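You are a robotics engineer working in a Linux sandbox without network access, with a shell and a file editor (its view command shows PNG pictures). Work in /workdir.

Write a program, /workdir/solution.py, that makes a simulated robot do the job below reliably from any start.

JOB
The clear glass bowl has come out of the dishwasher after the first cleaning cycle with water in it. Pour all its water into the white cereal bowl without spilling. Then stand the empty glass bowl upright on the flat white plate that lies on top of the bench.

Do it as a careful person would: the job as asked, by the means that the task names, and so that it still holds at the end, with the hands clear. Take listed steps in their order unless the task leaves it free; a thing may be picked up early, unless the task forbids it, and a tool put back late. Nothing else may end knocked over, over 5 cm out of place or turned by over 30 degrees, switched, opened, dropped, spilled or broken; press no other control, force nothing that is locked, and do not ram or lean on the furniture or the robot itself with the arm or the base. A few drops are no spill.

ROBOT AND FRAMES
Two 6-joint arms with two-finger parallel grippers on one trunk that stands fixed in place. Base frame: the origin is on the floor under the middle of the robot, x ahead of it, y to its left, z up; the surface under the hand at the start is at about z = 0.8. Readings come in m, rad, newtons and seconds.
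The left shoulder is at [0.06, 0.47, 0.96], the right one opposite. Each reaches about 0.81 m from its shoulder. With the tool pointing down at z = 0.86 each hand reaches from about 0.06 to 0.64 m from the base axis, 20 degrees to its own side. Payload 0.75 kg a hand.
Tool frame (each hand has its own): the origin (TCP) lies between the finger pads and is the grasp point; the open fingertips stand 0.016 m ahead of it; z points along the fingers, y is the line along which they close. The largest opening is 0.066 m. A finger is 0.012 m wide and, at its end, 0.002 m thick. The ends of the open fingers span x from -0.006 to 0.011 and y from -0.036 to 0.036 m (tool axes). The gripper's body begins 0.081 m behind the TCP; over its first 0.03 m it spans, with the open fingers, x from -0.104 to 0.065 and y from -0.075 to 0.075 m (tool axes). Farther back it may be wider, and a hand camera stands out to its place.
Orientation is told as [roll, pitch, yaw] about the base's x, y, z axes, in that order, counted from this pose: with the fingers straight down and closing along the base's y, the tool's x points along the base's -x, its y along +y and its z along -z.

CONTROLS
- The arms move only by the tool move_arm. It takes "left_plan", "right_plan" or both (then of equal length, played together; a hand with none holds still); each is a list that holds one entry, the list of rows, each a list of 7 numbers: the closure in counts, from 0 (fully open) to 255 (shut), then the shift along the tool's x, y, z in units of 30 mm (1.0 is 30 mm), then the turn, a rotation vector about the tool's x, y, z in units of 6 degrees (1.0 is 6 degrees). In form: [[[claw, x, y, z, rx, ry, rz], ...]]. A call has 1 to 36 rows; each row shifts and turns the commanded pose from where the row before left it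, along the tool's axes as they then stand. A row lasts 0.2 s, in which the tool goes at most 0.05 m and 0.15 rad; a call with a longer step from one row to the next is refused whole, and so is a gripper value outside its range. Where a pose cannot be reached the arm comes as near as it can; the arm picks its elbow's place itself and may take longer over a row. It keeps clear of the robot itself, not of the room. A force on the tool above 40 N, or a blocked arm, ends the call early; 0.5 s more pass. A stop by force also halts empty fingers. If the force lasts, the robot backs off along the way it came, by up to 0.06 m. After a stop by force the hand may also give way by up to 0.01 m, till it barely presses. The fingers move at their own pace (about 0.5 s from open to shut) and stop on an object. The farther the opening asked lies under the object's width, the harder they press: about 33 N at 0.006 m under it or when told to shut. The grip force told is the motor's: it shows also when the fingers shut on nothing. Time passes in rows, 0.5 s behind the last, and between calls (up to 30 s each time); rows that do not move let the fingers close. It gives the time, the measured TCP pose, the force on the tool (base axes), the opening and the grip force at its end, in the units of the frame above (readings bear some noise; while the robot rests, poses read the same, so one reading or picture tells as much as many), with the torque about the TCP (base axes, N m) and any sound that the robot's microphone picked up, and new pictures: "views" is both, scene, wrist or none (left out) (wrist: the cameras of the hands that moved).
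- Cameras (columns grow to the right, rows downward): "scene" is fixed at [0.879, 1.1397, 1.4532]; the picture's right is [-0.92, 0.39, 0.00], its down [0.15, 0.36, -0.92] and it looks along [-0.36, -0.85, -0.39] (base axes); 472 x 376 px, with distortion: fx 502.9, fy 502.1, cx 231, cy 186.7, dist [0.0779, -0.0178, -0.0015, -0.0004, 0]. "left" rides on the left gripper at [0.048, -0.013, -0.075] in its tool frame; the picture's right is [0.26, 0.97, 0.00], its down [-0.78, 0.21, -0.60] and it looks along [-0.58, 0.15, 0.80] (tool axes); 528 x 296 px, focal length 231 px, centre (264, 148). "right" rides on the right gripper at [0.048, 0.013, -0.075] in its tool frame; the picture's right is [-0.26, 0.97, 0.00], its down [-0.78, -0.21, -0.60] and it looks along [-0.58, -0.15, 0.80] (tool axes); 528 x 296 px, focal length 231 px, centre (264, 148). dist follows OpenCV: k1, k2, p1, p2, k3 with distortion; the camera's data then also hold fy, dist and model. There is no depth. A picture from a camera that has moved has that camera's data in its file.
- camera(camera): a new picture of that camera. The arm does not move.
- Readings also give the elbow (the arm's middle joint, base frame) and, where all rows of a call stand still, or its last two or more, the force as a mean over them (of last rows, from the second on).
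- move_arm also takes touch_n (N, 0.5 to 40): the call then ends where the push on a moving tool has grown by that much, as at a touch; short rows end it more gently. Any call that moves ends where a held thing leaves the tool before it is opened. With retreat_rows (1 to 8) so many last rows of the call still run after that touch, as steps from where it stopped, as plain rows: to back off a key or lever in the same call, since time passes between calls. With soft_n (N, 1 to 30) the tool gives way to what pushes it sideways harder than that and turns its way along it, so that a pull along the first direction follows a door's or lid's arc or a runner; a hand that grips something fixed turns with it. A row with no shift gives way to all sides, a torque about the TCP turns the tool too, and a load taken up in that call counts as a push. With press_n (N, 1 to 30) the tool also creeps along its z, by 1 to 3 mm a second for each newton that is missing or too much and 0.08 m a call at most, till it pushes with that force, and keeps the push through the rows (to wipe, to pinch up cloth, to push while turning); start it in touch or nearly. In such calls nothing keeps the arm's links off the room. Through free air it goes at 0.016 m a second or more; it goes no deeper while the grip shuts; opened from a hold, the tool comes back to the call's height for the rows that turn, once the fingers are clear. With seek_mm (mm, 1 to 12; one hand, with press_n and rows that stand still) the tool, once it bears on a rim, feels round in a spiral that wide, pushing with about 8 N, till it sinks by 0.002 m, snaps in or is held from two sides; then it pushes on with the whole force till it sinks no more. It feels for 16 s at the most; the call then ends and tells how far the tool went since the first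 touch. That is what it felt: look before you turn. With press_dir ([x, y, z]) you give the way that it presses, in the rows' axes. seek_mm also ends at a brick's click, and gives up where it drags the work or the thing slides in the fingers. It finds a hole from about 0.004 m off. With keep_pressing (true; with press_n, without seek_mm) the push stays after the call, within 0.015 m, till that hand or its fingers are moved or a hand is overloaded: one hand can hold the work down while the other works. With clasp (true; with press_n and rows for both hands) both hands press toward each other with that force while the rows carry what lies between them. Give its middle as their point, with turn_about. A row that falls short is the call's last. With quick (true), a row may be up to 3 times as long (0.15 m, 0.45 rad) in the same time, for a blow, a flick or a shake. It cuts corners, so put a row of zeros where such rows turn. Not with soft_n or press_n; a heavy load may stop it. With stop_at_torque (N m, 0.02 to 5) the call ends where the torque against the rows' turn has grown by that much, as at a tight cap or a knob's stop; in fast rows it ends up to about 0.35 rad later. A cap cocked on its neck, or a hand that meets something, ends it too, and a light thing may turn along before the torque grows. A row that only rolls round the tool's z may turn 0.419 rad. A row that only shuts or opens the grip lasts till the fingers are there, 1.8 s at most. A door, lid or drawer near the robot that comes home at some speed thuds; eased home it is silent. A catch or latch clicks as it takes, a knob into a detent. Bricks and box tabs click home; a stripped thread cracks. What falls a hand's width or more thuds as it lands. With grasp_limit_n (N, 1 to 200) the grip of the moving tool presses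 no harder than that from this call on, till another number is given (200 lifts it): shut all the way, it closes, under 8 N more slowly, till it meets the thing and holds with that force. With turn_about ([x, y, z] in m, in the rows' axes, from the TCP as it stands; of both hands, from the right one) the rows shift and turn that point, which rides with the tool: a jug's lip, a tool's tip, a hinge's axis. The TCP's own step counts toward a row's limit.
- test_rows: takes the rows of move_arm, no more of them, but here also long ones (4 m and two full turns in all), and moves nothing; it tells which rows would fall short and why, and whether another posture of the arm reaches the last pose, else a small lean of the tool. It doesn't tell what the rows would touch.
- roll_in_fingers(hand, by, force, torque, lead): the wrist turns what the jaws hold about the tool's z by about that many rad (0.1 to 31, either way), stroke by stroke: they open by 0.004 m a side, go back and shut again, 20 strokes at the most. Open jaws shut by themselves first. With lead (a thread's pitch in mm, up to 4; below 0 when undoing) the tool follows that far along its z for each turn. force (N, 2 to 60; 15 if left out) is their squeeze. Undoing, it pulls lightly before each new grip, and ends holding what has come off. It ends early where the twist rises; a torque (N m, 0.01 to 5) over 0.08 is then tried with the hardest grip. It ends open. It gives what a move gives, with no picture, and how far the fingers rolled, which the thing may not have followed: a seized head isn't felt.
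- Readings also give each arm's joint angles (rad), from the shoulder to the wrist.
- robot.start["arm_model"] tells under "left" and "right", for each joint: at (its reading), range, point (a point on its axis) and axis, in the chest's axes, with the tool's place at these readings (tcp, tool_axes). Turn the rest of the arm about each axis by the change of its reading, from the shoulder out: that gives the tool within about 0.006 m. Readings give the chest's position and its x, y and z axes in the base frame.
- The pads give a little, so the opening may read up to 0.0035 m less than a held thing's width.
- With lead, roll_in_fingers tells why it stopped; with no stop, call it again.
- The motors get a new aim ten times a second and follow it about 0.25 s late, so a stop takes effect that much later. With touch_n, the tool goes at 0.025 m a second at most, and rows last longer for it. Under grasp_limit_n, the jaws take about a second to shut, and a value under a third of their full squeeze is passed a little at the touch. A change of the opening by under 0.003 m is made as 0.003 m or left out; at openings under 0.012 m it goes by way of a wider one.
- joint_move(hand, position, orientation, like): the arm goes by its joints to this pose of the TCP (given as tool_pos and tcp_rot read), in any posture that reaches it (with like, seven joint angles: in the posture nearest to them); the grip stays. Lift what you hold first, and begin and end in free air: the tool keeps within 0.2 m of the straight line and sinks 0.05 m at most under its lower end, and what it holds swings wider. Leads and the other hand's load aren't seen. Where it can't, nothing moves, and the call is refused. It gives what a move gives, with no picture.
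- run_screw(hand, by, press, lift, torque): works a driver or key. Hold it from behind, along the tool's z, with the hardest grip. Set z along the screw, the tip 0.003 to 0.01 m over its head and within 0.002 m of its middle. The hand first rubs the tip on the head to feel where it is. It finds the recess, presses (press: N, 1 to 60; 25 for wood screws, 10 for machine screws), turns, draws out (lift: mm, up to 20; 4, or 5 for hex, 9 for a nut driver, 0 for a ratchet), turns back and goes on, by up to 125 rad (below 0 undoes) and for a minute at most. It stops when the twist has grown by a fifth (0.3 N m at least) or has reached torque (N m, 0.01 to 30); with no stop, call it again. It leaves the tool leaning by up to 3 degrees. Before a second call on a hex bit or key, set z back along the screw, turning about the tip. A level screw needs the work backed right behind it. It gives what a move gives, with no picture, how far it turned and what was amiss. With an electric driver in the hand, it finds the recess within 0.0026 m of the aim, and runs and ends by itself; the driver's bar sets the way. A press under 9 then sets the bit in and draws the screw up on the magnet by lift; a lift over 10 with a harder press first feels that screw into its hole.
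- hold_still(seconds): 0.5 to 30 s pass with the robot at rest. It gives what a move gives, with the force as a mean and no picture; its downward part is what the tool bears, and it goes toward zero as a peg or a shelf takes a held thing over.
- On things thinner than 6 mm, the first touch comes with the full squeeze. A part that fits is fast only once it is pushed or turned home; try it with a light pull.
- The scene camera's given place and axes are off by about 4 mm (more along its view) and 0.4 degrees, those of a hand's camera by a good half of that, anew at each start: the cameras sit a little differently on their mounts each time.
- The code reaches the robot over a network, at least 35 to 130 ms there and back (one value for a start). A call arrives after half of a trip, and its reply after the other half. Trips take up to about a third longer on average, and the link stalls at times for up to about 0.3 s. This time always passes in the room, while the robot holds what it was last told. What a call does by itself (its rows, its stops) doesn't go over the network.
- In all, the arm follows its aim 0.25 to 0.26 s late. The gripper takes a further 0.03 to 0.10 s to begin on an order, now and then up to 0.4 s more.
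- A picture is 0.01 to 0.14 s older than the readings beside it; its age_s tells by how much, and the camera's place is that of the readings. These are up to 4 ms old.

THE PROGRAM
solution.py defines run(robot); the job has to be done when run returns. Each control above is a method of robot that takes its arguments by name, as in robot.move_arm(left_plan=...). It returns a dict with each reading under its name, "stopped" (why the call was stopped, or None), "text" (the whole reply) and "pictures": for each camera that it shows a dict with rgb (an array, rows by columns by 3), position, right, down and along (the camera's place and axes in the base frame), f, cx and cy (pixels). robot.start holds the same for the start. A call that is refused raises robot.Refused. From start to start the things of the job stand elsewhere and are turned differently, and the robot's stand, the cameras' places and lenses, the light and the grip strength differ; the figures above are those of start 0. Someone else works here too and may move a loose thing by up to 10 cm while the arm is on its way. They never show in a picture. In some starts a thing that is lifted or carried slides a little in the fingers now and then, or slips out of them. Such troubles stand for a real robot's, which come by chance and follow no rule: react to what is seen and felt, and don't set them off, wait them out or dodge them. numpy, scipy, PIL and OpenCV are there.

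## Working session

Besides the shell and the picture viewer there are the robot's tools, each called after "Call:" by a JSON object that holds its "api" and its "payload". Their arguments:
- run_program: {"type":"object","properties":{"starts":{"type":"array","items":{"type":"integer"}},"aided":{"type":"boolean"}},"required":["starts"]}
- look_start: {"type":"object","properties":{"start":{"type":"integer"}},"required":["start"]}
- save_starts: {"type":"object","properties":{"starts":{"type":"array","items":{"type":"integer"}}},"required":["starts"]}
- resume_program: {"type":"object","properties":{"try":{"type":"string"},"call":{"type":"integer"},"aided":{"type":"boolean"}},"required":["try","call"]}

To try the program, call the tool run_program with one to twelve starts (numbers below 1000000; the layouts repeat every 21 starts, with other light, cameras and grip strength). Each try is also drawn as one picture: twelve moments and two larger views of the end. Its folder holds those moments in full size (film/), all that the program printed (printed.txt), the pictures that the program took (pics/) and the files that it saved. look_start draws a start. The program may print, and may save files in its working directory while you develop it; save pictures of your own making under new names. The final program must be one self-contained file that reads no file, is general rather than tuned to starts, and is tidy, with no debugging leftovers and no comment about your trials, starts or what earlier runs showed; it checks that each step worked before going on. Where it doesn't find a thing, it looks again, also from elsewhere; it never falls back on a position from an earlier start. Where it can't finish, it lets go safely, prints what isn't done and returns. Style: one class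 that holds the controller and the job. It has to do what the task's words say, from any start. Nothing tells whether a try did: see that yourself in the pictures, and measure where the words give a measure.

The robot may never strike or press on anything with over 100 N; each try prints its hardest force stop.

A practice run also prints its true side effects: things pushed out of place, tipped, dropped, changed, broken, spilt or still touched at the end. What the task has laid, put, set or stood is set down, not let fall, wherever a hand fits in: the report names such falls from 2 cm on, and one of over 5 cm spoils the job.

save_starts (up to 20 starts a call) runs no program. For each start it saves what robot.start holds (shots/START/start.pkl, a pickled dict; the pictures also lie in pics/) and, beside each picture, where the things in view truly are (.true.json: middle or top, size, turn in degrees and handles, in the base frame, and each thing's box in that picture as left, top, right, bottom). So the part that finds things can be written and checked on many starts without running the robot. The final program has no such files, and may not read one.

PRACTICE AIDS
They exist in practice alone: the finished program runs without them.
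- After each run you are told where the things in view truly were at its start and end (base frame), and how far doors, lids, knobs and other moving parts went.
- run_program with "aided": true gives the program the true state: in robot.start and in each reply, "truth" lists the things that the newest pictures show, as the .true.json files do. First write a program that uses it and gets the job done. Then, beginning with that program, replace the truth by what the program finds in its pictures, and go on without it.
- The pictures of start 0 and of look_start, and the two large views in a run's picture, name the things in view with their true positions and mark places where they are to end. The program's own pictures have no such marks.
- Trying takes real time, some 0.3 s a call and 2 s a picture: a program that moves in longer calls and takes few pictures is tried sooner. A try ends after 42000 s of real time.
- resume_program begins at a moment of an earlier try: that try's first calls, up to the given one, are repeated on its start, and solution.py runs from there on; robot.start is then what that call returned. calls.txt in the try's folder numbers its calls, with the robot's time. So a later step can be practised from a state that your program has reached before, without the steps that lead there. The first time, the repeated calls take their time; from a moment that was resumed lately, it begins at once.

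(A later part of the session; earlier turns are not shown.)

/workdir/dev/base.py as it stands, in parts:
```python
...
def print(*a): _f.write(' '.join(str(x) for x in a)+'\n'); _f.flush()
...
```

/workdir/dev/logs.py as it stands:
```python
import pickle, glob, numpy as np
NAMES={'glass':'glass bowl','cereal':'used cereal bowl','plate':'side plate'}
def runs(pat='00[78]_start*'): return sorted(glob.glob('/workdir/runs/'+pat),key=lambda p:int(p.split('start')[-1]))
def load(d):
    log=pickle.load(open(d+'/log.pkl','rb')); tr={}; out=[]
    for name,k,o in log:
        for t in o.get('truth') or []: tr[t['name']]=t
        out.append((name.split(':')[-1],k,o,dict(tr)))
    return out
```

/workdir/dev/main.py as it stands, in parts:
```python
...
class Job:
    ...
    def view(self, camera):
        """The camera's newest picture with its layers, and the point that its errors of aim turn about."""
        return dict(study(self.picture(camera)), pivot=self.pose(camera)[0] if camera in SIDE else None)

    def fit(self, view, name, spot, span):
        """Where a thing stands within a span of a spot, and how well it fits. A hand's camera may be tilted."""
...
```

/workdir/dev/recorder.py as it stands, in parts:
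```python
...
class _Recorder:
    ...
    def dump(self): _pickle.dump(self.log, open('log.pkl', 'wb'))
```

View /workdir/start0/pics/000_scene.png

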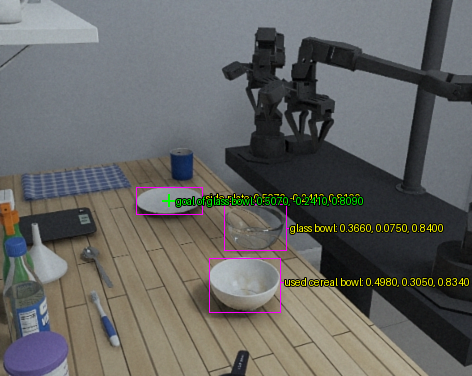

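```bash
cd /workdir/dev; sed -n 335,352p main.py; cat motion.py | head -220
```

```text
                hand, axes = OTHER[hand], None
        raise RuntimeError("the glass bowl was not found standing upright")

    def has_water(self, view):
        """Water shows as a disc that is less warm in colour than the wood round it."""
        rings = np.stack([circle(radius, 0.012) for radius in (0.01, 0.02, 0.03, 0.07, 0.08)])
        pixels = project(view, above(self.at["glass"]) + rings)
        warmth = np.where(sample(view["seen"], pixels) > 0.99, sample(view["warmth"], pixels), np.nan)
        return np.nanmedian(warmth[3:]) - np.nanmedian(warmth[:3]) > 0.06

    def is_holding(self, hand):
        return self.state[hand + "_gripper_width"] > 0.0015

    def is_firm(self, hand, limit=SLIDE_LIMIT):
        """Measures from the near rim how far the bowl has slid in the fingers; tells whether the grip is good."""
        picture, (tcp, axes) = self.picture(hand), self.pose(hand)
        field, wall = line_field(picture["rgb"], 2.5, 20), about(1, -GRIP_LEAN)
        bowl_axes = axes @ self.grip_axes(hand).T
import cv2
import numpy as np
from scipy.spatial.transform import Rotation

UP = np.array([0.0, 0.0, 1.0])
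TOOL_DOWN = np.diag([-1.0, 1.0, -1.0])
SIDE = {"left": 1, "right": -1}
BENCH_Z = 0.8
STAND_X, STAND_Z = 0.18, 0.84
PROFILE = {
    "glass": [(0.040, 0.0), (0.060, 0.020), (0.070, 0.045), (0.080, 0.078)],
    "cereal": [(0.035, 0.0), (0.058, 0.022), (0.070, 0.045), (0.075, 0.067)],
    "plate": [(0.060, 0.0), (0.100, 0.019)],
}
PLATE_WELL = 0.009
LIP = np.array([0.078, 0.0, 0.079])
GRIP_DEPTH, GRIP_LEAN = 0.042, np.radians(20)
CLEARANCE, SAG = 0.02, 0.02
OPEN, AJAR, LOOSE, SHUT = 0, 60, 110, 255


def about(axis, angle):
    """Rotation matrices about a base axis (0, 1, 2) for one angle or an array of them."""
    return Rotation.from_rotvec(np.multiply.outer(angle, np.eye(3)[axis])).as_matrix()


def ease(count):
    """Fractions from 0 to 1 that start and end slowly."""
    return (1 - np.cos(np.linspace(0, np.pi, count + 1))) / 2


def bearing(vector):
    return np.arctan2(vector[1], vector[0])


class Job:
    def __init__(self, robot):
        self.robot = robot
        self.state = robot.start
        self.aim = {hand: self.pose(hand) for hand in SIDE}
        self.claw = {hand: OPEN for hand in SIDE}
        self.shoulder = {hand: np.add(robot.start["arm_model"][hand]["point"][1], robot.start["chest position"])
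                         for hand in SIDE}
        self.eye = {}
        for hand in SIDE:
            (tcp, axes), shot = self.pose(hand), robot.start["pictures"][hand]
            ray = shot["along"] - 0.19 * shot["down"]
            self.eye[hand] = axes.T @ (shot["position"] - tcp), axes.T @ ray / np.linalg.norm(ray)
        self.at = {}

    def pose(self, hand):
        return (np.array(self.state[hand + "_tool_pos"]),
                Rotation.from_euler("xyz", self.state[hand + "_tcp_rot"]).as_matrix() @ TOOL_DOWN)

    def joints(self, hand, tcp, axes):
        wrist = tcp - 0.2 * axes[..., 2] - self.shoulder[hand]
        waist = np.arctan2(wrist[..., 1], wrist[..., 0])
        reach = np.linalg.norm(wrist, axis=-1)
        bend = np.arccos(np.clip((reach ** 2 - 0.306 ** 2 - 0.09) / (0.6 * 0.306), -1, 1))
        upper = np.arccos(wrist[..., 2] / reach) - np.arctan2(0.3 * np.sin(bend), 0.306 + 0.3 * np.cos(bend))
        rest = np.swapaxes(about(2, waist) @ about(1, upper + bend), -1, -2) @ axes
        return np.stack([waist, upper, bend, np.arctan2(rest[..., 1, 2], rest[..., 0, 2]),
                         np.arccos(np.clip(rest[..., 2, 2], -1, 1)),
                         np.arctan2(rest[..., 2, 1], -rest[..., 2, 0])], -1), reach

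    def forward(self, hand, q):
        upper = about(2, q[:, 0]) @ about(1, q[:, 1])
        fore = upper @ about(1, q[:, 2])
        axes = fore @ about(2, q[:, 3]) @ about(1, q[:, 4]) @ about(2, q[:, 5])
        return self.shoulder[hand] + 0.306 * upper[..., 2] + 0.3 * fore[..., 2] + 0.2 * axes[..., 2], axes

    def margin(self, hand, tcp, axes):
        """How easily the arm takes these poses: millimetres of reach or degrees of a joint to spare."""
        q, reach = self.joints(hand, tcp, axes)
        q = np.degrees(q)
        return np.min([600 - 1000 * reach, 160 - q[..., 2], 170 - abs(q[..., 3]), q[..., 4] - 5,
                       122 - q[..., 4], 170 - abs(q[..., 5])], axis=0)

    def follow(self, hand, tcp, axes, step=0.045, turn=0.14, rest=0, views=None, **options):
        rows, (p, r) = [], self.aim[hand]
        for p_next, r_next in zip(np.reshape(tcp, (-1, 3)), np.reshape(axes, (-1, 3, 3))):
            spin = Rotation.from_matrix(r.T @ r_next).as_rotvec()
            count = int(max(1, np.ceil(np.linalg.norm(p_next - p) / step), np.ceil(np.linalg.norm(spin) / turn)))
            shift = (p_next - p) / count
            for _ in range(count):
                rows.append([self.claw[hand], *(r.T @ shift / 0.03).tolist(), *(np.degrees(spin) / 6 / count).tolist()])
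                p, r = p + shift, r @ Rotation.from_rotvec(spin / count).as_matrix()
        rows += [[self.claw[hand], 0, 0, 0, 0, 0, 0]] * rest
        for first in range(0, len(rows), 36):
            if views and first + 36 >= len(rows):
                options["views"] = views
            self.state = self.robot.move_arm(**{hand + "_plan": [rows[first:first + 36]]}, **options)
            if self.state["stopped"]:
                self.aim[hand] = self.pose(hand)
                return False
        self.aim[hand] = p, r
        return True

    def correct(self, hand, tcp, tolerance=0.003):
        for _ in range(3):
            error = tcp - self.pose(hand)[0]
            if np.linalg.norm(error) < tolerance:
                break
            self.follow(hand, self.aim[hand][0] + error, self.aim[hand][1])

    def travel(self, hand, tcp, axes, views=None):
        q0, q1 = self.joints(hand, *self.aim[hand])[0], self.joints(hand, tcp, axes)[0]
        t = ease(int(max(4, abs(q1 - q0).max() / 0.085, np.linalg.norm(tcp - self.aim[hand][0]) / 0.027)))[1:]
        path, turns = self.forward(hand, q0 + np.outer(t, q1 - q0))
        path[:, 2] = np.maximum(path[:, 2], self.aim[hand][0][2] + t * (tcp[2] - self.aim[hand][0][2]))
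        return self.follow(hand, path, turns, views=views)

    def park(self, hand, views=None):
        self.travel(hand, np.array([0.27, 0.30 * SIDE[hand], 1.12]), TOOL_DOWN, views)

    def view_pose(self, hand, target, axes, distance):
        place, ray = self.eye[hand]
        return target - axes @ (place + distance * ray), axes

    def hold(self, hand, slant=0.0):
        wall = about(1, -GRIP_LEAN) @ about(2, -SIDE[hand] * np.pi / 2) @ TOOL_DOWN
        tcp = np.array([-0.077, 0, 0.079]) + wall[:, 2] * GRIP_DEPTH - wall[:, 0] * 0.015 * slant
        return tcp, wall @ about(1, -slant)

    def tool(self, hold, foot, bowl_axes):
        return foot + bowl_axes @ hold[0], bowl_axes @ hold[1]

    def foot(self, spot, height=0.0):
        return np.array([spot[0], spot[1], BENCH_Z + height])

    def grip_yaws(self, hand, hold, spot, height, looking):
        """Turns of the bowl frame at which the hand can hold the bowl at a spot, with their merit."""
        yaws = bearing(spot - self.shoulder[hand][:2]) + SIDE[hand] * np.radians(np.arange(-45, 181, 7.5))
        tcp, axes = self.tool(hold, self.foot(spot, height), about(2, yaws))
        poses = [tcp, tcp + 0.05 * UP, tcp - 0.1 * axes[..., 2]]
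        if looking:
            poses.append(self.view_pose(hand, self.foot(spot, 0.079), axes, 0.21)[0])
        merit = np.min([self.margin(hand, p, axes) for p in poses], axis=0)
        finger = spot - 0.11 * np.stack([np.cos(yaws), np.sin(yaws)], -1)
        for name in ("cereal", "plate"):
            if np.linalg.norm(self.at[name] - spot) > 0.06:
                gap = np.linalg.norm(finger - self.at[name], axis=1) - PROFILE[name][-1][0] - 0.02
                merit = np.minimum(merit, 1000 * gap)
        return yaws, merit

    def skin(self):
        angles = np.linspace(0, 2 * np.pi, 16, endpoint=False)
        return np.concatenate([np.stack([r * np.cos(angles), r * np.sin(angles), np.full(16, z)], -1)
                               for r, z in PROFILE["glass"]])

    def lowest_clear(self, spots, bowl_axes):
        """Lowest heights of the bowl's foot at which it keeps clear of what is under it."""
        points = self.skin() @ np.swapaxes(bowl_axes, -1, -2)
        xy = points[..., :2] + spots[:, None]
        ground = np.where(xy[..., 0] < STAND_X, STAND_Z, BENCH_Z + 0.005)
        for name in ("cereal", "plate"):
            radius, height = PROFILE[name][-1]
            over = np.linalg.norm(xy - self.at[name], axis=-1) < radius + 0.015
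            ground = np.maximum(ground, np.where(over, BENCH_Z + height, 0))
        return (ground + CLEARANCE - points[..., 2]).max(1)

    def glide(self, spots, bowl_axes, rise=0.014):
        need = self.lowest_clear(spots, bowl_axes)
        index = np.arange(len(need))
        height = (need - rise * abs(index[:, None] - index)).max(1)
        return np.column_stack([spots, height])

    def pour_path(self, yaw0, yaw1, skew, tilts):
        yaws = yaw0 + (yaw1 - yaw0) * tilts / 100
        bowl_axes = about(2, yaws) @ about(1, np.radians(tilts))
        ahead = np.interp(tilts, [0, 20, 40, 60, 100], [-0.10, -0.05, -0.018, -0.008, 0.0])
        lips = self.at["cereal"] + ahead[:, None] * np.stack([np.cos(yaws), np.sin(yaws)], -1)
        return lips - (bowl_axes @ LIP)[:, :2], bowl_axes @ about(2, skew)

    def plan_pour(self, hand, hold):
        tilts = np.arange(0, 101, 12.5)
        base, best = bearing(self.at["cereal"] - self.shoulder[hand][:2]), (-np.inf, None, None)
        for skew in (0, 15, 30):
            for first in range(30, 131, 10):
                for change in range(0, 61, 15):
                    plan = (base + SIDE[hand] * np.radians(first), base + SIDE[hand] * np.radians(first + change),
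                            -SIDE[hand] * np.radians(skew))
                    spots, bowl_axes = self.pour_path(*plan, tilts)
                    feet = np.column_stack([spots, self.lowest_clear(spots, bowl_axes) + SAG])
                    margin = self.margin(hand, *self.tool(hold, feet, bowl_axes)).min()
                    merit = (min(margin, 25) - 0.1 * change - 0.5 * skew
                             - 60 * np.linalg.norm(spots[0] - self.at["glass"]))
                    if merit > best[0]:
                        best = merit, margin, plan
        return best[1:]

    def round_cereal(self, start, end, t):
        a, b = start - self.at["cereal"], end - self.at["cereal"]
        angle = bearing(a) + t * ((bearing(b) - bearing(a) + np.pi) % (2 * np.pi) - np.pi)
        radius = np.linalg.norm(a) + t * (np.linalg.norm(b) - np.linalg.norm(a))
        return self.at["cereal"] + radius[:, None] * np.stack([np.cos(angle), np.sin(angle)], -1)

    def carry(self, hand, hold, start, yaw0, end, yaw1, views="wrist"):
        t = ease(int(max(5, np.linalg.norm(end - start) / 0.018, abs(yaw1 - yaw0) / 0.085)))
        bowl_axes = about(2, yaw0 + t * (yaw1 - yaw0))
        feet = self.glide(self.round_cereal(start, end, t), bowl_axes)
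        return self.follow(hand, *self.tool(hold, feet[1:] + SAG * UP, bowl_axes[1:]), views=views)

    def find_spot(self, giver, taker, hold):
        best = -np.inf, None
        front = min(spot[0] for spot in self.at.values()) - 0.02
        for x in np.arange(front, 0.61, 0.02):
            for y in np.arange(-0.24, 0.25, 0.02):
                spot = np.array([x, y])
                gaps = [np.linalg.norm(spot - self.at[n]) - PROFILE[n][-1][0] - 0.08 for n in ("cereal", "plate")]
                if min(gaps) < 0.025:
                    continue
                margin = min(self.grip_yaws(giver, hold, spot, 0, False)[1].max(),
                             self.grip_yaws(taker, self.hold(taker), spot, 0, True)[1].max())
                merit = min(margin, 30) + 300 * min(*gaps, 0.06) - 30 * sum(gaps) + 100 * min(x - front, 0.04)
                if merit > best[0]:
                    best = merit, spot
        return best[1]

    def pick_yaw(self, hand, hold, spot, height, looking, wanted):
```

```bash
cd /workdir/dev; cat aided.py; ls ../runs | tail -30; cat cache.py
```

```text
def run(robot):
    R=_Recorder(robot); j=Job(R); say=R.say
    NAMES={'glass':'glass bowl','cereal':'used cereal bowl','plate':'side plate'}
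    rng=np.random.default_rng(int(abs(robot.start['pictures']['scene']['position'][0])*1e4))
    def see(*names):
        for n in names:
            new=np.array(R.truth[NAMES[n]]['centre'][:2])
            if n in j.at and n!='glass' and np.linalg.norm(new-j.at[n])>.005: say('MOVED',n,j.at[n],new,R.tag,j.state['time_s'])
            j.at[n]=new
    def inhand(h):
        t=R.truth['glass bowl']; p,A=j.pose(h)
        say('GLASS',R.tag,h,'t',j.state['time_s'],t['centre'],'tilt',t.get('tilt'),'tool',(A.T@(np.array(t['centre'])-p)*1000).round(),'w',j.state[h+'_gripper_width'],j.state[h+'_grasp_force'],'err',((p-j.aim[h][0])*1000).round())
        return (A.T@(np.array(t['centre'])-p))[2]
    def look(h,name,dist):
        T=j.foot(j.at[name],PROFILE[name][-1][1])+np.append(rng.normal(0,.008,2),0)
        e=bearing(T-j.shoulder[h]); best=None
        for pitch in (0,10,20,30):
            p,A=j.view_pose(h,T,about(2,e)@about(1,-np.radians(pitch))@TOOL_DOWN,dist)
            if j.margin(h,p,A)>15: break
        R.tag='look_'+name; j.travel(h,p,A,'wrist')
    def grasp(h,wanted):
        hold=j.hold(h)
        for it in range(3):
            see('glass'); g=j.at['glass']
            yaw,m=j.pick_yaw(h,hold,g,0,True,wanted); say('grasp',h,np.degrees(yaw).round(),m.round())
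            P,A=j.tool(hold,j.foot(g),about(2,yaw)); j.claw[h]=OPEN
            R.tag='near'; j.travel(h,*j.view_pose(h,j.foot(g,.079)+np.append(rng.normal(0,.008,2),0),A,.21),'wrist')
            R.tag='pre'; j.follow(h,P-.09*A[:,2]+np.append(rng.normal(0,.004,2),0),A,step=.025,views='wrist')
            see('glass')
            if np.linalg.norm(j.at['glass']-g)<.005: break
            say('MOVED glass',g,j.at['glass'],j.state['time_s'])
        j.claw[h]=AJAR; R.tag='down'
        j.follow(h,P-.07*A[:,2],A); j.follow(h,P,A,step=.012); j.correct(h,P)
        j.claw[h]=SHUT; R.tag='shut'; j.follow(h,*j.aim[h],rest=1,views='wrist'); inhand(h)
        R.tag='lift'; j.follow(h,j.aim[h][0]+.045*UP,A,step=.012,views='wrist'); inhand(h)
        return hold,yaw
    def put(h,hold,yaw,spot,height):
        yaw1,m=j.pick_yaw(h,hold,spot,height,False,yaw if not height else -np.pi/4*1.0); say('put',h,spot,np.degrees(yaw1).round(),m.round())
        R.tag='carry2'; j.carry(h,hold,j.at['glass'],yaw,spot,yaw1,'both'); inhand(h); see('plate','cereal')
        P,A=j.tool(hold,j.foot(spot,height),about(2,yaw1))
        R.tag='lower'; j.follow(h,P-.01*UP,A,step=.007); inhand(h); say('   F',j.state[h+'_ft_force'])
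        j.claw[h]=LOOSE; R.tag='open'; j.follow(h,j.aim[h][0]+.006*UP,A,rest=2); say('   w',j.state[h+'_gripper_width'])
        R.tag='away'; j.follow(h,P-.1*A[:,2]+.01*UP,A,step=.015); inhand(h)
        j.claw[h]=OPEN; R.tag='after'; j.travel(h,*j.view_pose(h,j.foot(spot,.079+height),A,.24),'both'); see('glass')
    def slid(h,z):
        if z>.045: say('ABORT slid'); raise StopIteration
    try:
        see(*NAMES)
        for y in (.1,.3):
            for h in ('left','right'):
                R.tag='scan'; yy=y if h=='left' else .4-y
                T=np.array([.44,yy*SIDE[h],.8]); A=about(2,-.3*SIDE[h])@TOOL_DOWN
                if h=='right' and y==.1 or h=='left' and y==.3: pass
            order=[('right',.3),('left',.1)] if y==.1 else [('left',.3),('right',.1)]
            for h,yy in order:
                j.travel(h,*j.view_pose(h,np.array([.44,yy*SIDE[h],.8]),about(2,-.3*SIDE[h])@TOOL_DOWN,.45),'wrist')
        see(*NAMES)
        R.tag='park'; j.park('right')
        look('left','cereal',.27); see(*NAMES)
        if j.grip_yaws('left',j.hold('left'),j.at['glass'],0,True)[1].max()<5:
            R.tag='park'; j.park('left')
            hold,yaw=grasp('right',0); put('right',hold,yaw,j.find_spot('right','left',hold),0)
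            R.tag='park'; j.park('right')
        h='left'; m,plan=j.plan_pour(h,j.hold(h)); say('pour',m.round(),np.degrees(plan).round())
        hold,yaw=grasp(h,plan[0]+plan[2]); slid(h,inhand(h))
        tilts=np.concatenate([45*ease(10),45+np.arange(1,15)*55/14])
        spots,B=j.pour_path(*plan,tilts); feet=j.glide(spots,B)+SAG*UP
        R.tag='stage'; j.carry(h,hold,j.at['glass'],yaw,spots[0],plan[0]+plan[2],'both'); slid(h,inhand(h)); see('cereal')
        R.tag='tilt'; j.follow(h,*j.tool(hold,feet[1:11],B[1:11]),views='both'); inhand(h); see('cereal')
        R.tag='pour'; j.follow(h,*j.tool(hold,feet[11:],B[11:]),rest=3,views='both'); inhand(h)
        tilts=100-100*ease(18); spots,B=j.pour_path(*plan,tilts); feet=j.glide(spots,B)+SAG*UP
        R.tag='back'; j.follow(h,*j.tool(hold,feet,B),views='wrist'); slid(h,inhand(h))
        spot=j.find_spot('left','right',hold); j.at['glass']=spots[-1]
        put(h,hold,plan[0]+plan[2],spot,0)
        R.tag='park'; j.park('left')
        h='right'; see('plate'); look(h,'plate',.32); see('plate')
        hold,yaw=grasp(h,0); slid(h,inhand(h)); see('plate')
        put(h,hold,yaw,j.at['plate'],PLATE_WELL)
        R.tag='park'; j.park(h,'scene')
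        say('END',R.truth['glass bowl'],R.truth['side plate']['centre'])
    except StopIteration: pass
    finally: R.dump()
005_start45
005_start8
005_start9
006_start45
007_start0
007_start1
007_start2
007_start4
007_start5
007_start6
008_start10
008_start11
008_start12
008_start13
008_start14
008_start16
008_start18
008_start20
008_start3
008_start7
008_start8
008_start9
009_start0
009_start13
009_start2
009_start3
009_start5
009_start6
009_start8
009_start9
from logs import *
import pickle
D=[]
for d in runs():
    s=int(d.split('start')[-1]); L=load(d)
    for i,(t,k,o,tr) in enumerate(L):
        if s==20 and i>27: break
        for c,p in o.get('pictures',{}).items():
            D.append(dict(s=s,i=i,tag=t,cam=c,shot=p,state={k:v for k,v in o.items() if k not in('pictures','truth','text')},tr={k:tr[n] for k,n in NAMES.items() if n in tr},full=not any(x[0]=='pour' for x in L[:i+1])))
pickle.dump(D,open('cache.pkl','wb')); print(len(D))
```

```bash
cd /workdir/dev; cat > t3.py <<'EOF'
import pickle, numpy as np, time, importlib.util, sys
from logs import *
import main as M
np.set_printoptions(precision=3, suppress=True, linewidth=160)
D=pickle.load(open('cache.pkl','rb'))
class FR:
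    def __init__(s,start): s.start=start
jobs={}
for d in runs():
    s=int(d.split('start')[-1]); L=load(d)
    jobs[s]=M.Job(FR(L[0][2]))
pickle.dump({s:j.robot.start for s,j in jobs.items()},open('starts.pkl','wb'))
for e in D:
    if e['tag'] in('after','park','look_plate') or e['tag']=='carry2' and e['cam']=='scene':
        j=jobs[e['s']]; tr=e['tr']
        g=np.array(tr['glass']['centre'][:2]); p=np.array(tr['plate']['centre'][:2])
        on=np.linalg.norm(g-p)<.03
        if e['tag']=='carry2' and not on: continue
        j.at={k:np.array(tr[k]['centre'][:2]) for k in tr}
        j.state=dict(e['state'],pictures={e['cam']:e['shot']})
        if not on and e['cam']=='left': continue
        t=time.time(); v=j.view(e['cam'])
        gs,gm=j.fit(v,'glass',p,.05); ps,pm=j.fit(v,'plate',p,.05)
        print(e['s'],e['tag'],e['cam'],'ON ' if on else 'off','glass',((gs-p)*1000).round(),round(gm,2),'plate',((ps-p)*1000).round(),round(pm,2),'relerr',((gs-ps-(g-p))*1000).round() if on else '',round(time.time()-t,2))
EOF
python3 t3.py | sort -k4,4 -k3,3 -k2,2 -s
```

```text
0 after right ON  glass [-1.  3.] 0.51 plate [7. 2.] 0.57 relerr [-10.  -1.] 0.09
1 after right ON  glass [-1.  5.] 0.57 plate [1. 3.] 0.52 relerr [-3.  0.] 0.09
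2 after right ON  glass [ 7. -1.] 0.46 plate [8. 9.] 0.55 relerr [-1. -9.] 0.09
3 after right ON  glass [ -9. -13.] 0.66 plate [14. -6.] 0.58 relerr [-13.  -5.] 0.09
4 after right ON  glass [ 7. -4.] 0.46 plate [8. 6.] 0.56 relerr [-14. -10.] 0.09
5 after right ON  glass [ 6. -0.] 0.59 plate [ 7. 19.] 0.66 relerr [ -6. -11.] 0.08
6 after right ON  glass [1. 1.] 0.58 plate [-2.  3.] 0.57 relerr [-2. -2.] 0.08
8 after right ON  glass [ 7. -1.] 0.59 plate [6. 3.] 0.58 relerr [-3. -6.] 0.08
9 after right ON  glass [ 4. -0.] 0.52 plate [ 5. -4.] 0.53 relerr [0. 0.] 0.08
10 after right ON  glass [-1. -4.] 0.62 plate [ 5. -8.] 0.58 relerr [-4. 11.] 0.09
11 after right ON  glass [-5.  8.] 0.61 plate [ 4. -0.] 0.55 relerr [-11.   5.] 0.09
12 after right ON  glass [-1. -5.] 0.56 plate [3. 6.] 0.54 relerr [-2. -7.] 0.09
13 after right ON  glass [0. 3.] 0.44 plate [-6. -2.] 0.51 relerr [-7.  1.] 0.09
14 after right ON  glass [8. 9.] 0.55 plate [ 7. 10.] 0.61 relerr [ 2. -3.] 0.09
16 after right ON  glass [-7. 12.] 0.5 plate [-2.  2.] 0.53 relerr [-6.  8.] 0.08
18 after right ON  glass [5. 0.] 0.52 plate [ 2. -0.] 0.59 relerr [-4. -2.] 0.08
0 after scene ON  glass [ 5. 17.] 0.41 plate [-1. 11.] 0.82 relerr [3. 5.] 0.11
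1 after scene ON  glass [-7. -4.] 0.39 plate [ -8. -18.] 0.81 relerr [ 0. 12.] 0.11
2 after scene ON  glass [-21.   6.] 0.34 plate [-9. -9.] 0.88 relerr [-13.  17.] 0.11
3 after scene ON  glass [-18.   8.] 0.49 plate [1. 1.] 0.77 relerr [-10.   8.] 0.11
4 after scene ON  glass [ 7. -3.] 0.44 plate [-10. -14.] 0.82 relerr [ 4. 11.] 0.11
5 after scene ON  glass [  9. -16.] 0.37 plate [-9. -4.] 0.63 relerr [13. -4.] 0.1
6 after scene ON  glass [ -2. -25.] 0.38 plate [ -7. -32.] 0.78 relerr [-0.  7.] 0.11
8 after scene ON  glass [-6. -3.] 0.35 plate [-19. -12.] 0.87 relerr [11.  8.] 0.11
9 after scene ON  glass [  6. -23.] 0.32 plate [  4. -25.] 0.68 relerr [ 3. -2.] 0.1
10 after scene ON  glass [ 2. -8.] 0.42 plate [ -0. -13.] 0.85 relerr [ 5. 12.] 0.12
11 after scene ON  glass [13. 13.] 0.42 plate [8. 6.] 0.85 relerr [4. 4.] 0.11
12 after scene ON  glass [-4.  9.] 0.5 plate [-2.  4.] 0.76 relerr [-1.  9.] 0.11
13 after scene ON  glass [ 7. -5.] 0.19 plate [-10. -19.] 0.75 relerr [ 3. 10.] 0.11
14 after scene ON  glass [  9. -20.] 0.3 plate [ 13. -24.] 0.78 relerr [-3.  1.] 0.11
16 after scene ON  glass [ 6. 14.] 0.36 plate [10. 20.] 0.81 relerr [-6. -8.] 0.11
18 after scene ON  glass [ 7. -1.] 0.44 plate [ -5. -11.] 0.75 relerr [5. 8.] 0.11
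0 carry2 scene ON  glass [-28. -50.] 0.25 plate [-0. 12.] 0.83 relerr [-27. -61.] 0.12
1 carry2 scene ON  glass [18. 29.] 0.19 plate [ -7. -18.] 0.82 relerr [26. 45.] 0.11
2 carry2 scene ON  glass [ 37. -49.] 0.23 plate [-13.  -7.] 0.71 relerr [ 55. -38.] 0.11
3 carry2 scene ON  glass [-57.  45.] 0.23 plate [ 1. -1.] 0.81 relerr [-49.  48.] 0.11
4 carry2 scene ON  glass [ 25. -11.] 0.14 plate [ -9. -13.] 0.81 relerr [24. -2.] 0.11
5 carry2 scene ON  glass [-18.  14.] 0.38 plate [-9. -1.] 0.58 relerr [-9. 23.] 0.1
6 carry2 scene ON  glass [16. 36.] 0.31 plate [ -6. -33.] 0.77 relerr [21. 69.] 0.11
8 carry2 scene ON  glass [13. 55.] 0.18 plate [-18. -11.] 0.88 relerr [30. 66.] 0.11
9 carry2 scene ON  glass [16. 77.] 0.24 plate [  6. -22.] 0.69 relerr [14. 96.] 0.11
10 carry2 scene ON  glass [43. 64.] 0.21 plate [  0. -13.] 0.83 relerr [50. 87.] 0.11
11 carry2 scene ON  glass [ -7. -73.] 0.27 plate [9. 9.] 0.83 relerr [-11. -83.] 0.11
12 carry2 scene ON  glass [ 4. -3.] 0.27 plate [-2.  4.] 0.86 relerr [11.  0.] 0.11
13 carry2 scene ON  glass [17. 30.] 0.26 plate [-10. -21.] 0.8 relerr [20. 48.] 0.11
14 carry2 scene ON  glass [42. 68.] 0.11 plate [ 14. -26.] 0.75 relerr [33. 97.] 0.11
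16 carry2 scene ON  glass [ 4. 52.] 0.24 plate [10. 20.] 0.75 relerr [-6. 31.] 0.1
18 carry2 scene ON  glass [-36.  -7.] 0.32 plate [ -6. -13.] 0.83 relerr [-35.   6.] 0.11
0 park scene ON  glass [ 4. 18.] 0.38 plate [-1. 12.] 0.82 relerr [3. 5.] 0.12
1 park scene ON  glass [-7. -4.] 0.44 plate [ -8. -18.] 0.81 relerr [ 0. 12.] 0.11
2 park scene ON  glass [-21.   6.] 0.34 plate [-9. -8.] 0.86 relerr [-12.  16.] 0.11
3 park scene ON  glass [-18.  11.] 0.44 plate [2. 1.] 0.76 relerr [-10.  11.] 0.11
4 park scene ON  glass [ 7. -3.] 0.51 plate [ -8. -14.] 0.81 relerr [ 2. 12.] 0.11
5 park scene ON  glass [ -5. -17.] 0.37 plate [-7. -4.] 0.61 relerr [-3. -5.] 0.1
6 park scene ON  glass [ -2. -34.] 0.46 plate [ -6. -32.] 0.78 relerr [-1. -2.] 0.11
8 park scene ON  glass [-16.   2.] 0.46 plate [-20. -12.] 0.87 relerr [ 1. 13.] 0.11
9 park scene ON  glass [ 3. -3.] 0.24 plate [  4. -25.] 0.68 relerr [-0. 19.] 0.11
10 park scene ON  glass [ 1. -8.] 0.41 plate [ -1. -13.] 0.85 relerr [ 4. 12.] 0.11
11 park scene ON  glass [10. 18.] 0.44 plate [8. 7.] 0.84 relerr [1. 8.] 0.11
12 park scene ON  glass [-4. 10.] 0.42 plate [-2.  5.] 0.76 relerr [ 0. 10.] 0.11
13 park scene ON  glass [  6. -19.] 0.28 plate [-10. -19.] 0.75 relerr [ 2. -3.] 0.11
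14 park scene ON  glass [ 13. -30.] 0.12 plate [ 12. -24.] 0.76 relerr [ 2. -9.] 0.11
16 park scene ON  glass [ 6. 14.] 0.36 plate [10. 20.] 0.82 relerr [-7. -8.] 0.1
18 park scene ON  glass [ 6. -5.] 0.41 plate [ -5. -11.] 0.75 relerr [4. 4.] 0.1
11 after right off glass [50. 26.] 0.0 plate [38. 38.] 0.0 relerr  0.1
20 after right off glass [50. 26.] 0.0 plate [46. -2.] 0.0 relerr  0.09
0 look_plate right off glass [-37.  -9.] 0.23 plate [2. 1.] 0.91 relerr  0.1
1 look_plate right off glass [-35.  -4.] 0.2 plate [-0.  6.] 0.93 relerr  0.09
2 look_plate right off glass [-33. -15.] 0.21 plate [-0. 10.] 0.89 relerr  0.09
3 look_plate right off glass [-18. -36.] 0.2 plate [14. -2.] 0.92 relerr  0.09
4 look_plate right off glass [-24. -21.] 0.19 plate [ 6. -8.] 0.88 relerr  0.09
5 look_plate right off glass [-19. -21.] 0.22 plate [9. 6.] 0.92 relerr  0.08
6 look_plate right off glass [-30. -17.] 0.22 plate [-4. -1.] 0.91 relerr  0.08
8 look_plate right off glass [-19. -28.] 0.21 plate [ 9. -5.] 0.9 relerr  0.08
9 look_plate right off glass [-33. -12.] 0.24 plate [10.  8.] 0.83 relerr  0.09
10 look_plate right off glass [-21. -21.] 0.21 plate [ 7. -1.] 0.9 relerr  0.09
11 look_plate right off glass [-44.  -9.] 0.26 plate [ 3. -9.] 0.92 relerr  0.09
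12 look_plate right off glass [-36.   5.] 0.21 plate [6. 1.] 0.92 relerr  0.09
13 look_plate right off glass [-45.  -6.] 0.21 plate [-11.  14.] 0.89 relerr  0.09
14 look_plate right off glass [-21. -23.] 0.19 plate [ 5. 10.] 0.87 relerr  0.08
16 look_plate right off glass [-41.  -6.] 0.2 plate [-12.   3.] 0.9 relerr  0.08
18 look_plate right off glass [-25.  -8.] 0.22 plate [2. 7.] 0.91 relerr  0.08
0 after scene off glass [47. 67.] 0.22 plate [-2. 13.] 0.82 relerr  0.12
1 after scene off glass [-31.  57.] 0.18 plate [ -9. -21.] 0.84 relerr  0.11
2 after scene off glass [-45.  53.] 0.16 plate [-8. -7.] 0.95 relerr  0.11
3 after scene off glass [-60.  36.] 0.26 plate [1. 3.] 0.79 relerr  0.11
4 after scene off glass [ 1. 25.] 0.13 plate [-10. -15.] 0.82 relerr  0.11
5 after scene off glass [46. 41.] 0.29 plate [-7. -4.] 0.69 relerr  0.11
6 after scene off glass [45. 16.] 0.04 plate [ -6. -42.] 0.68 relerr  0.1
8 after scene off glass [-24.  39.] 0.2 plate [-20. -14.] 0.86 relerr  0.1
9 after scene off glass [-46.  30.] 0.17 plate [  5. -28.] 0.7 relerr  0.11
10 after scene off glass [44. 26.] 0.2 plate [  1. -14.] 0.73 relerr  0.11
11 after scene off glass [-33. -45.] 0.19 plate [ 7. 12.] 0.88 relerr  0.12
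11 after scene off glass [35. 52.] 0.19 plate [ 7. 10.] 0.89 relerr  0.11
12 after scene off glass [-58.  31.] 0.14 plate [-4.  3.] 0.79 relerr  0.11
13 after scene off glass [ 2. 39.] 0.01 plate [-10. -28.] 0.73 relerr  0.1
14 after scene off glass [ 35. -22.] 0.27 plate [ 11. -26.] 0.7 relerr  0.11
16 after scene off glass [-37.  61.] 0.29 plate [ 8. 17.] 0.82 relerr  0.1
18 after scene off glass [ 54. -40.] 0.1 plate [ -5. -19.] 0.72 relerr  0.1
20 after scene off glass [-20. -51.] 0.09 plate [13. -4.] 0.51 relerr  0.1
```

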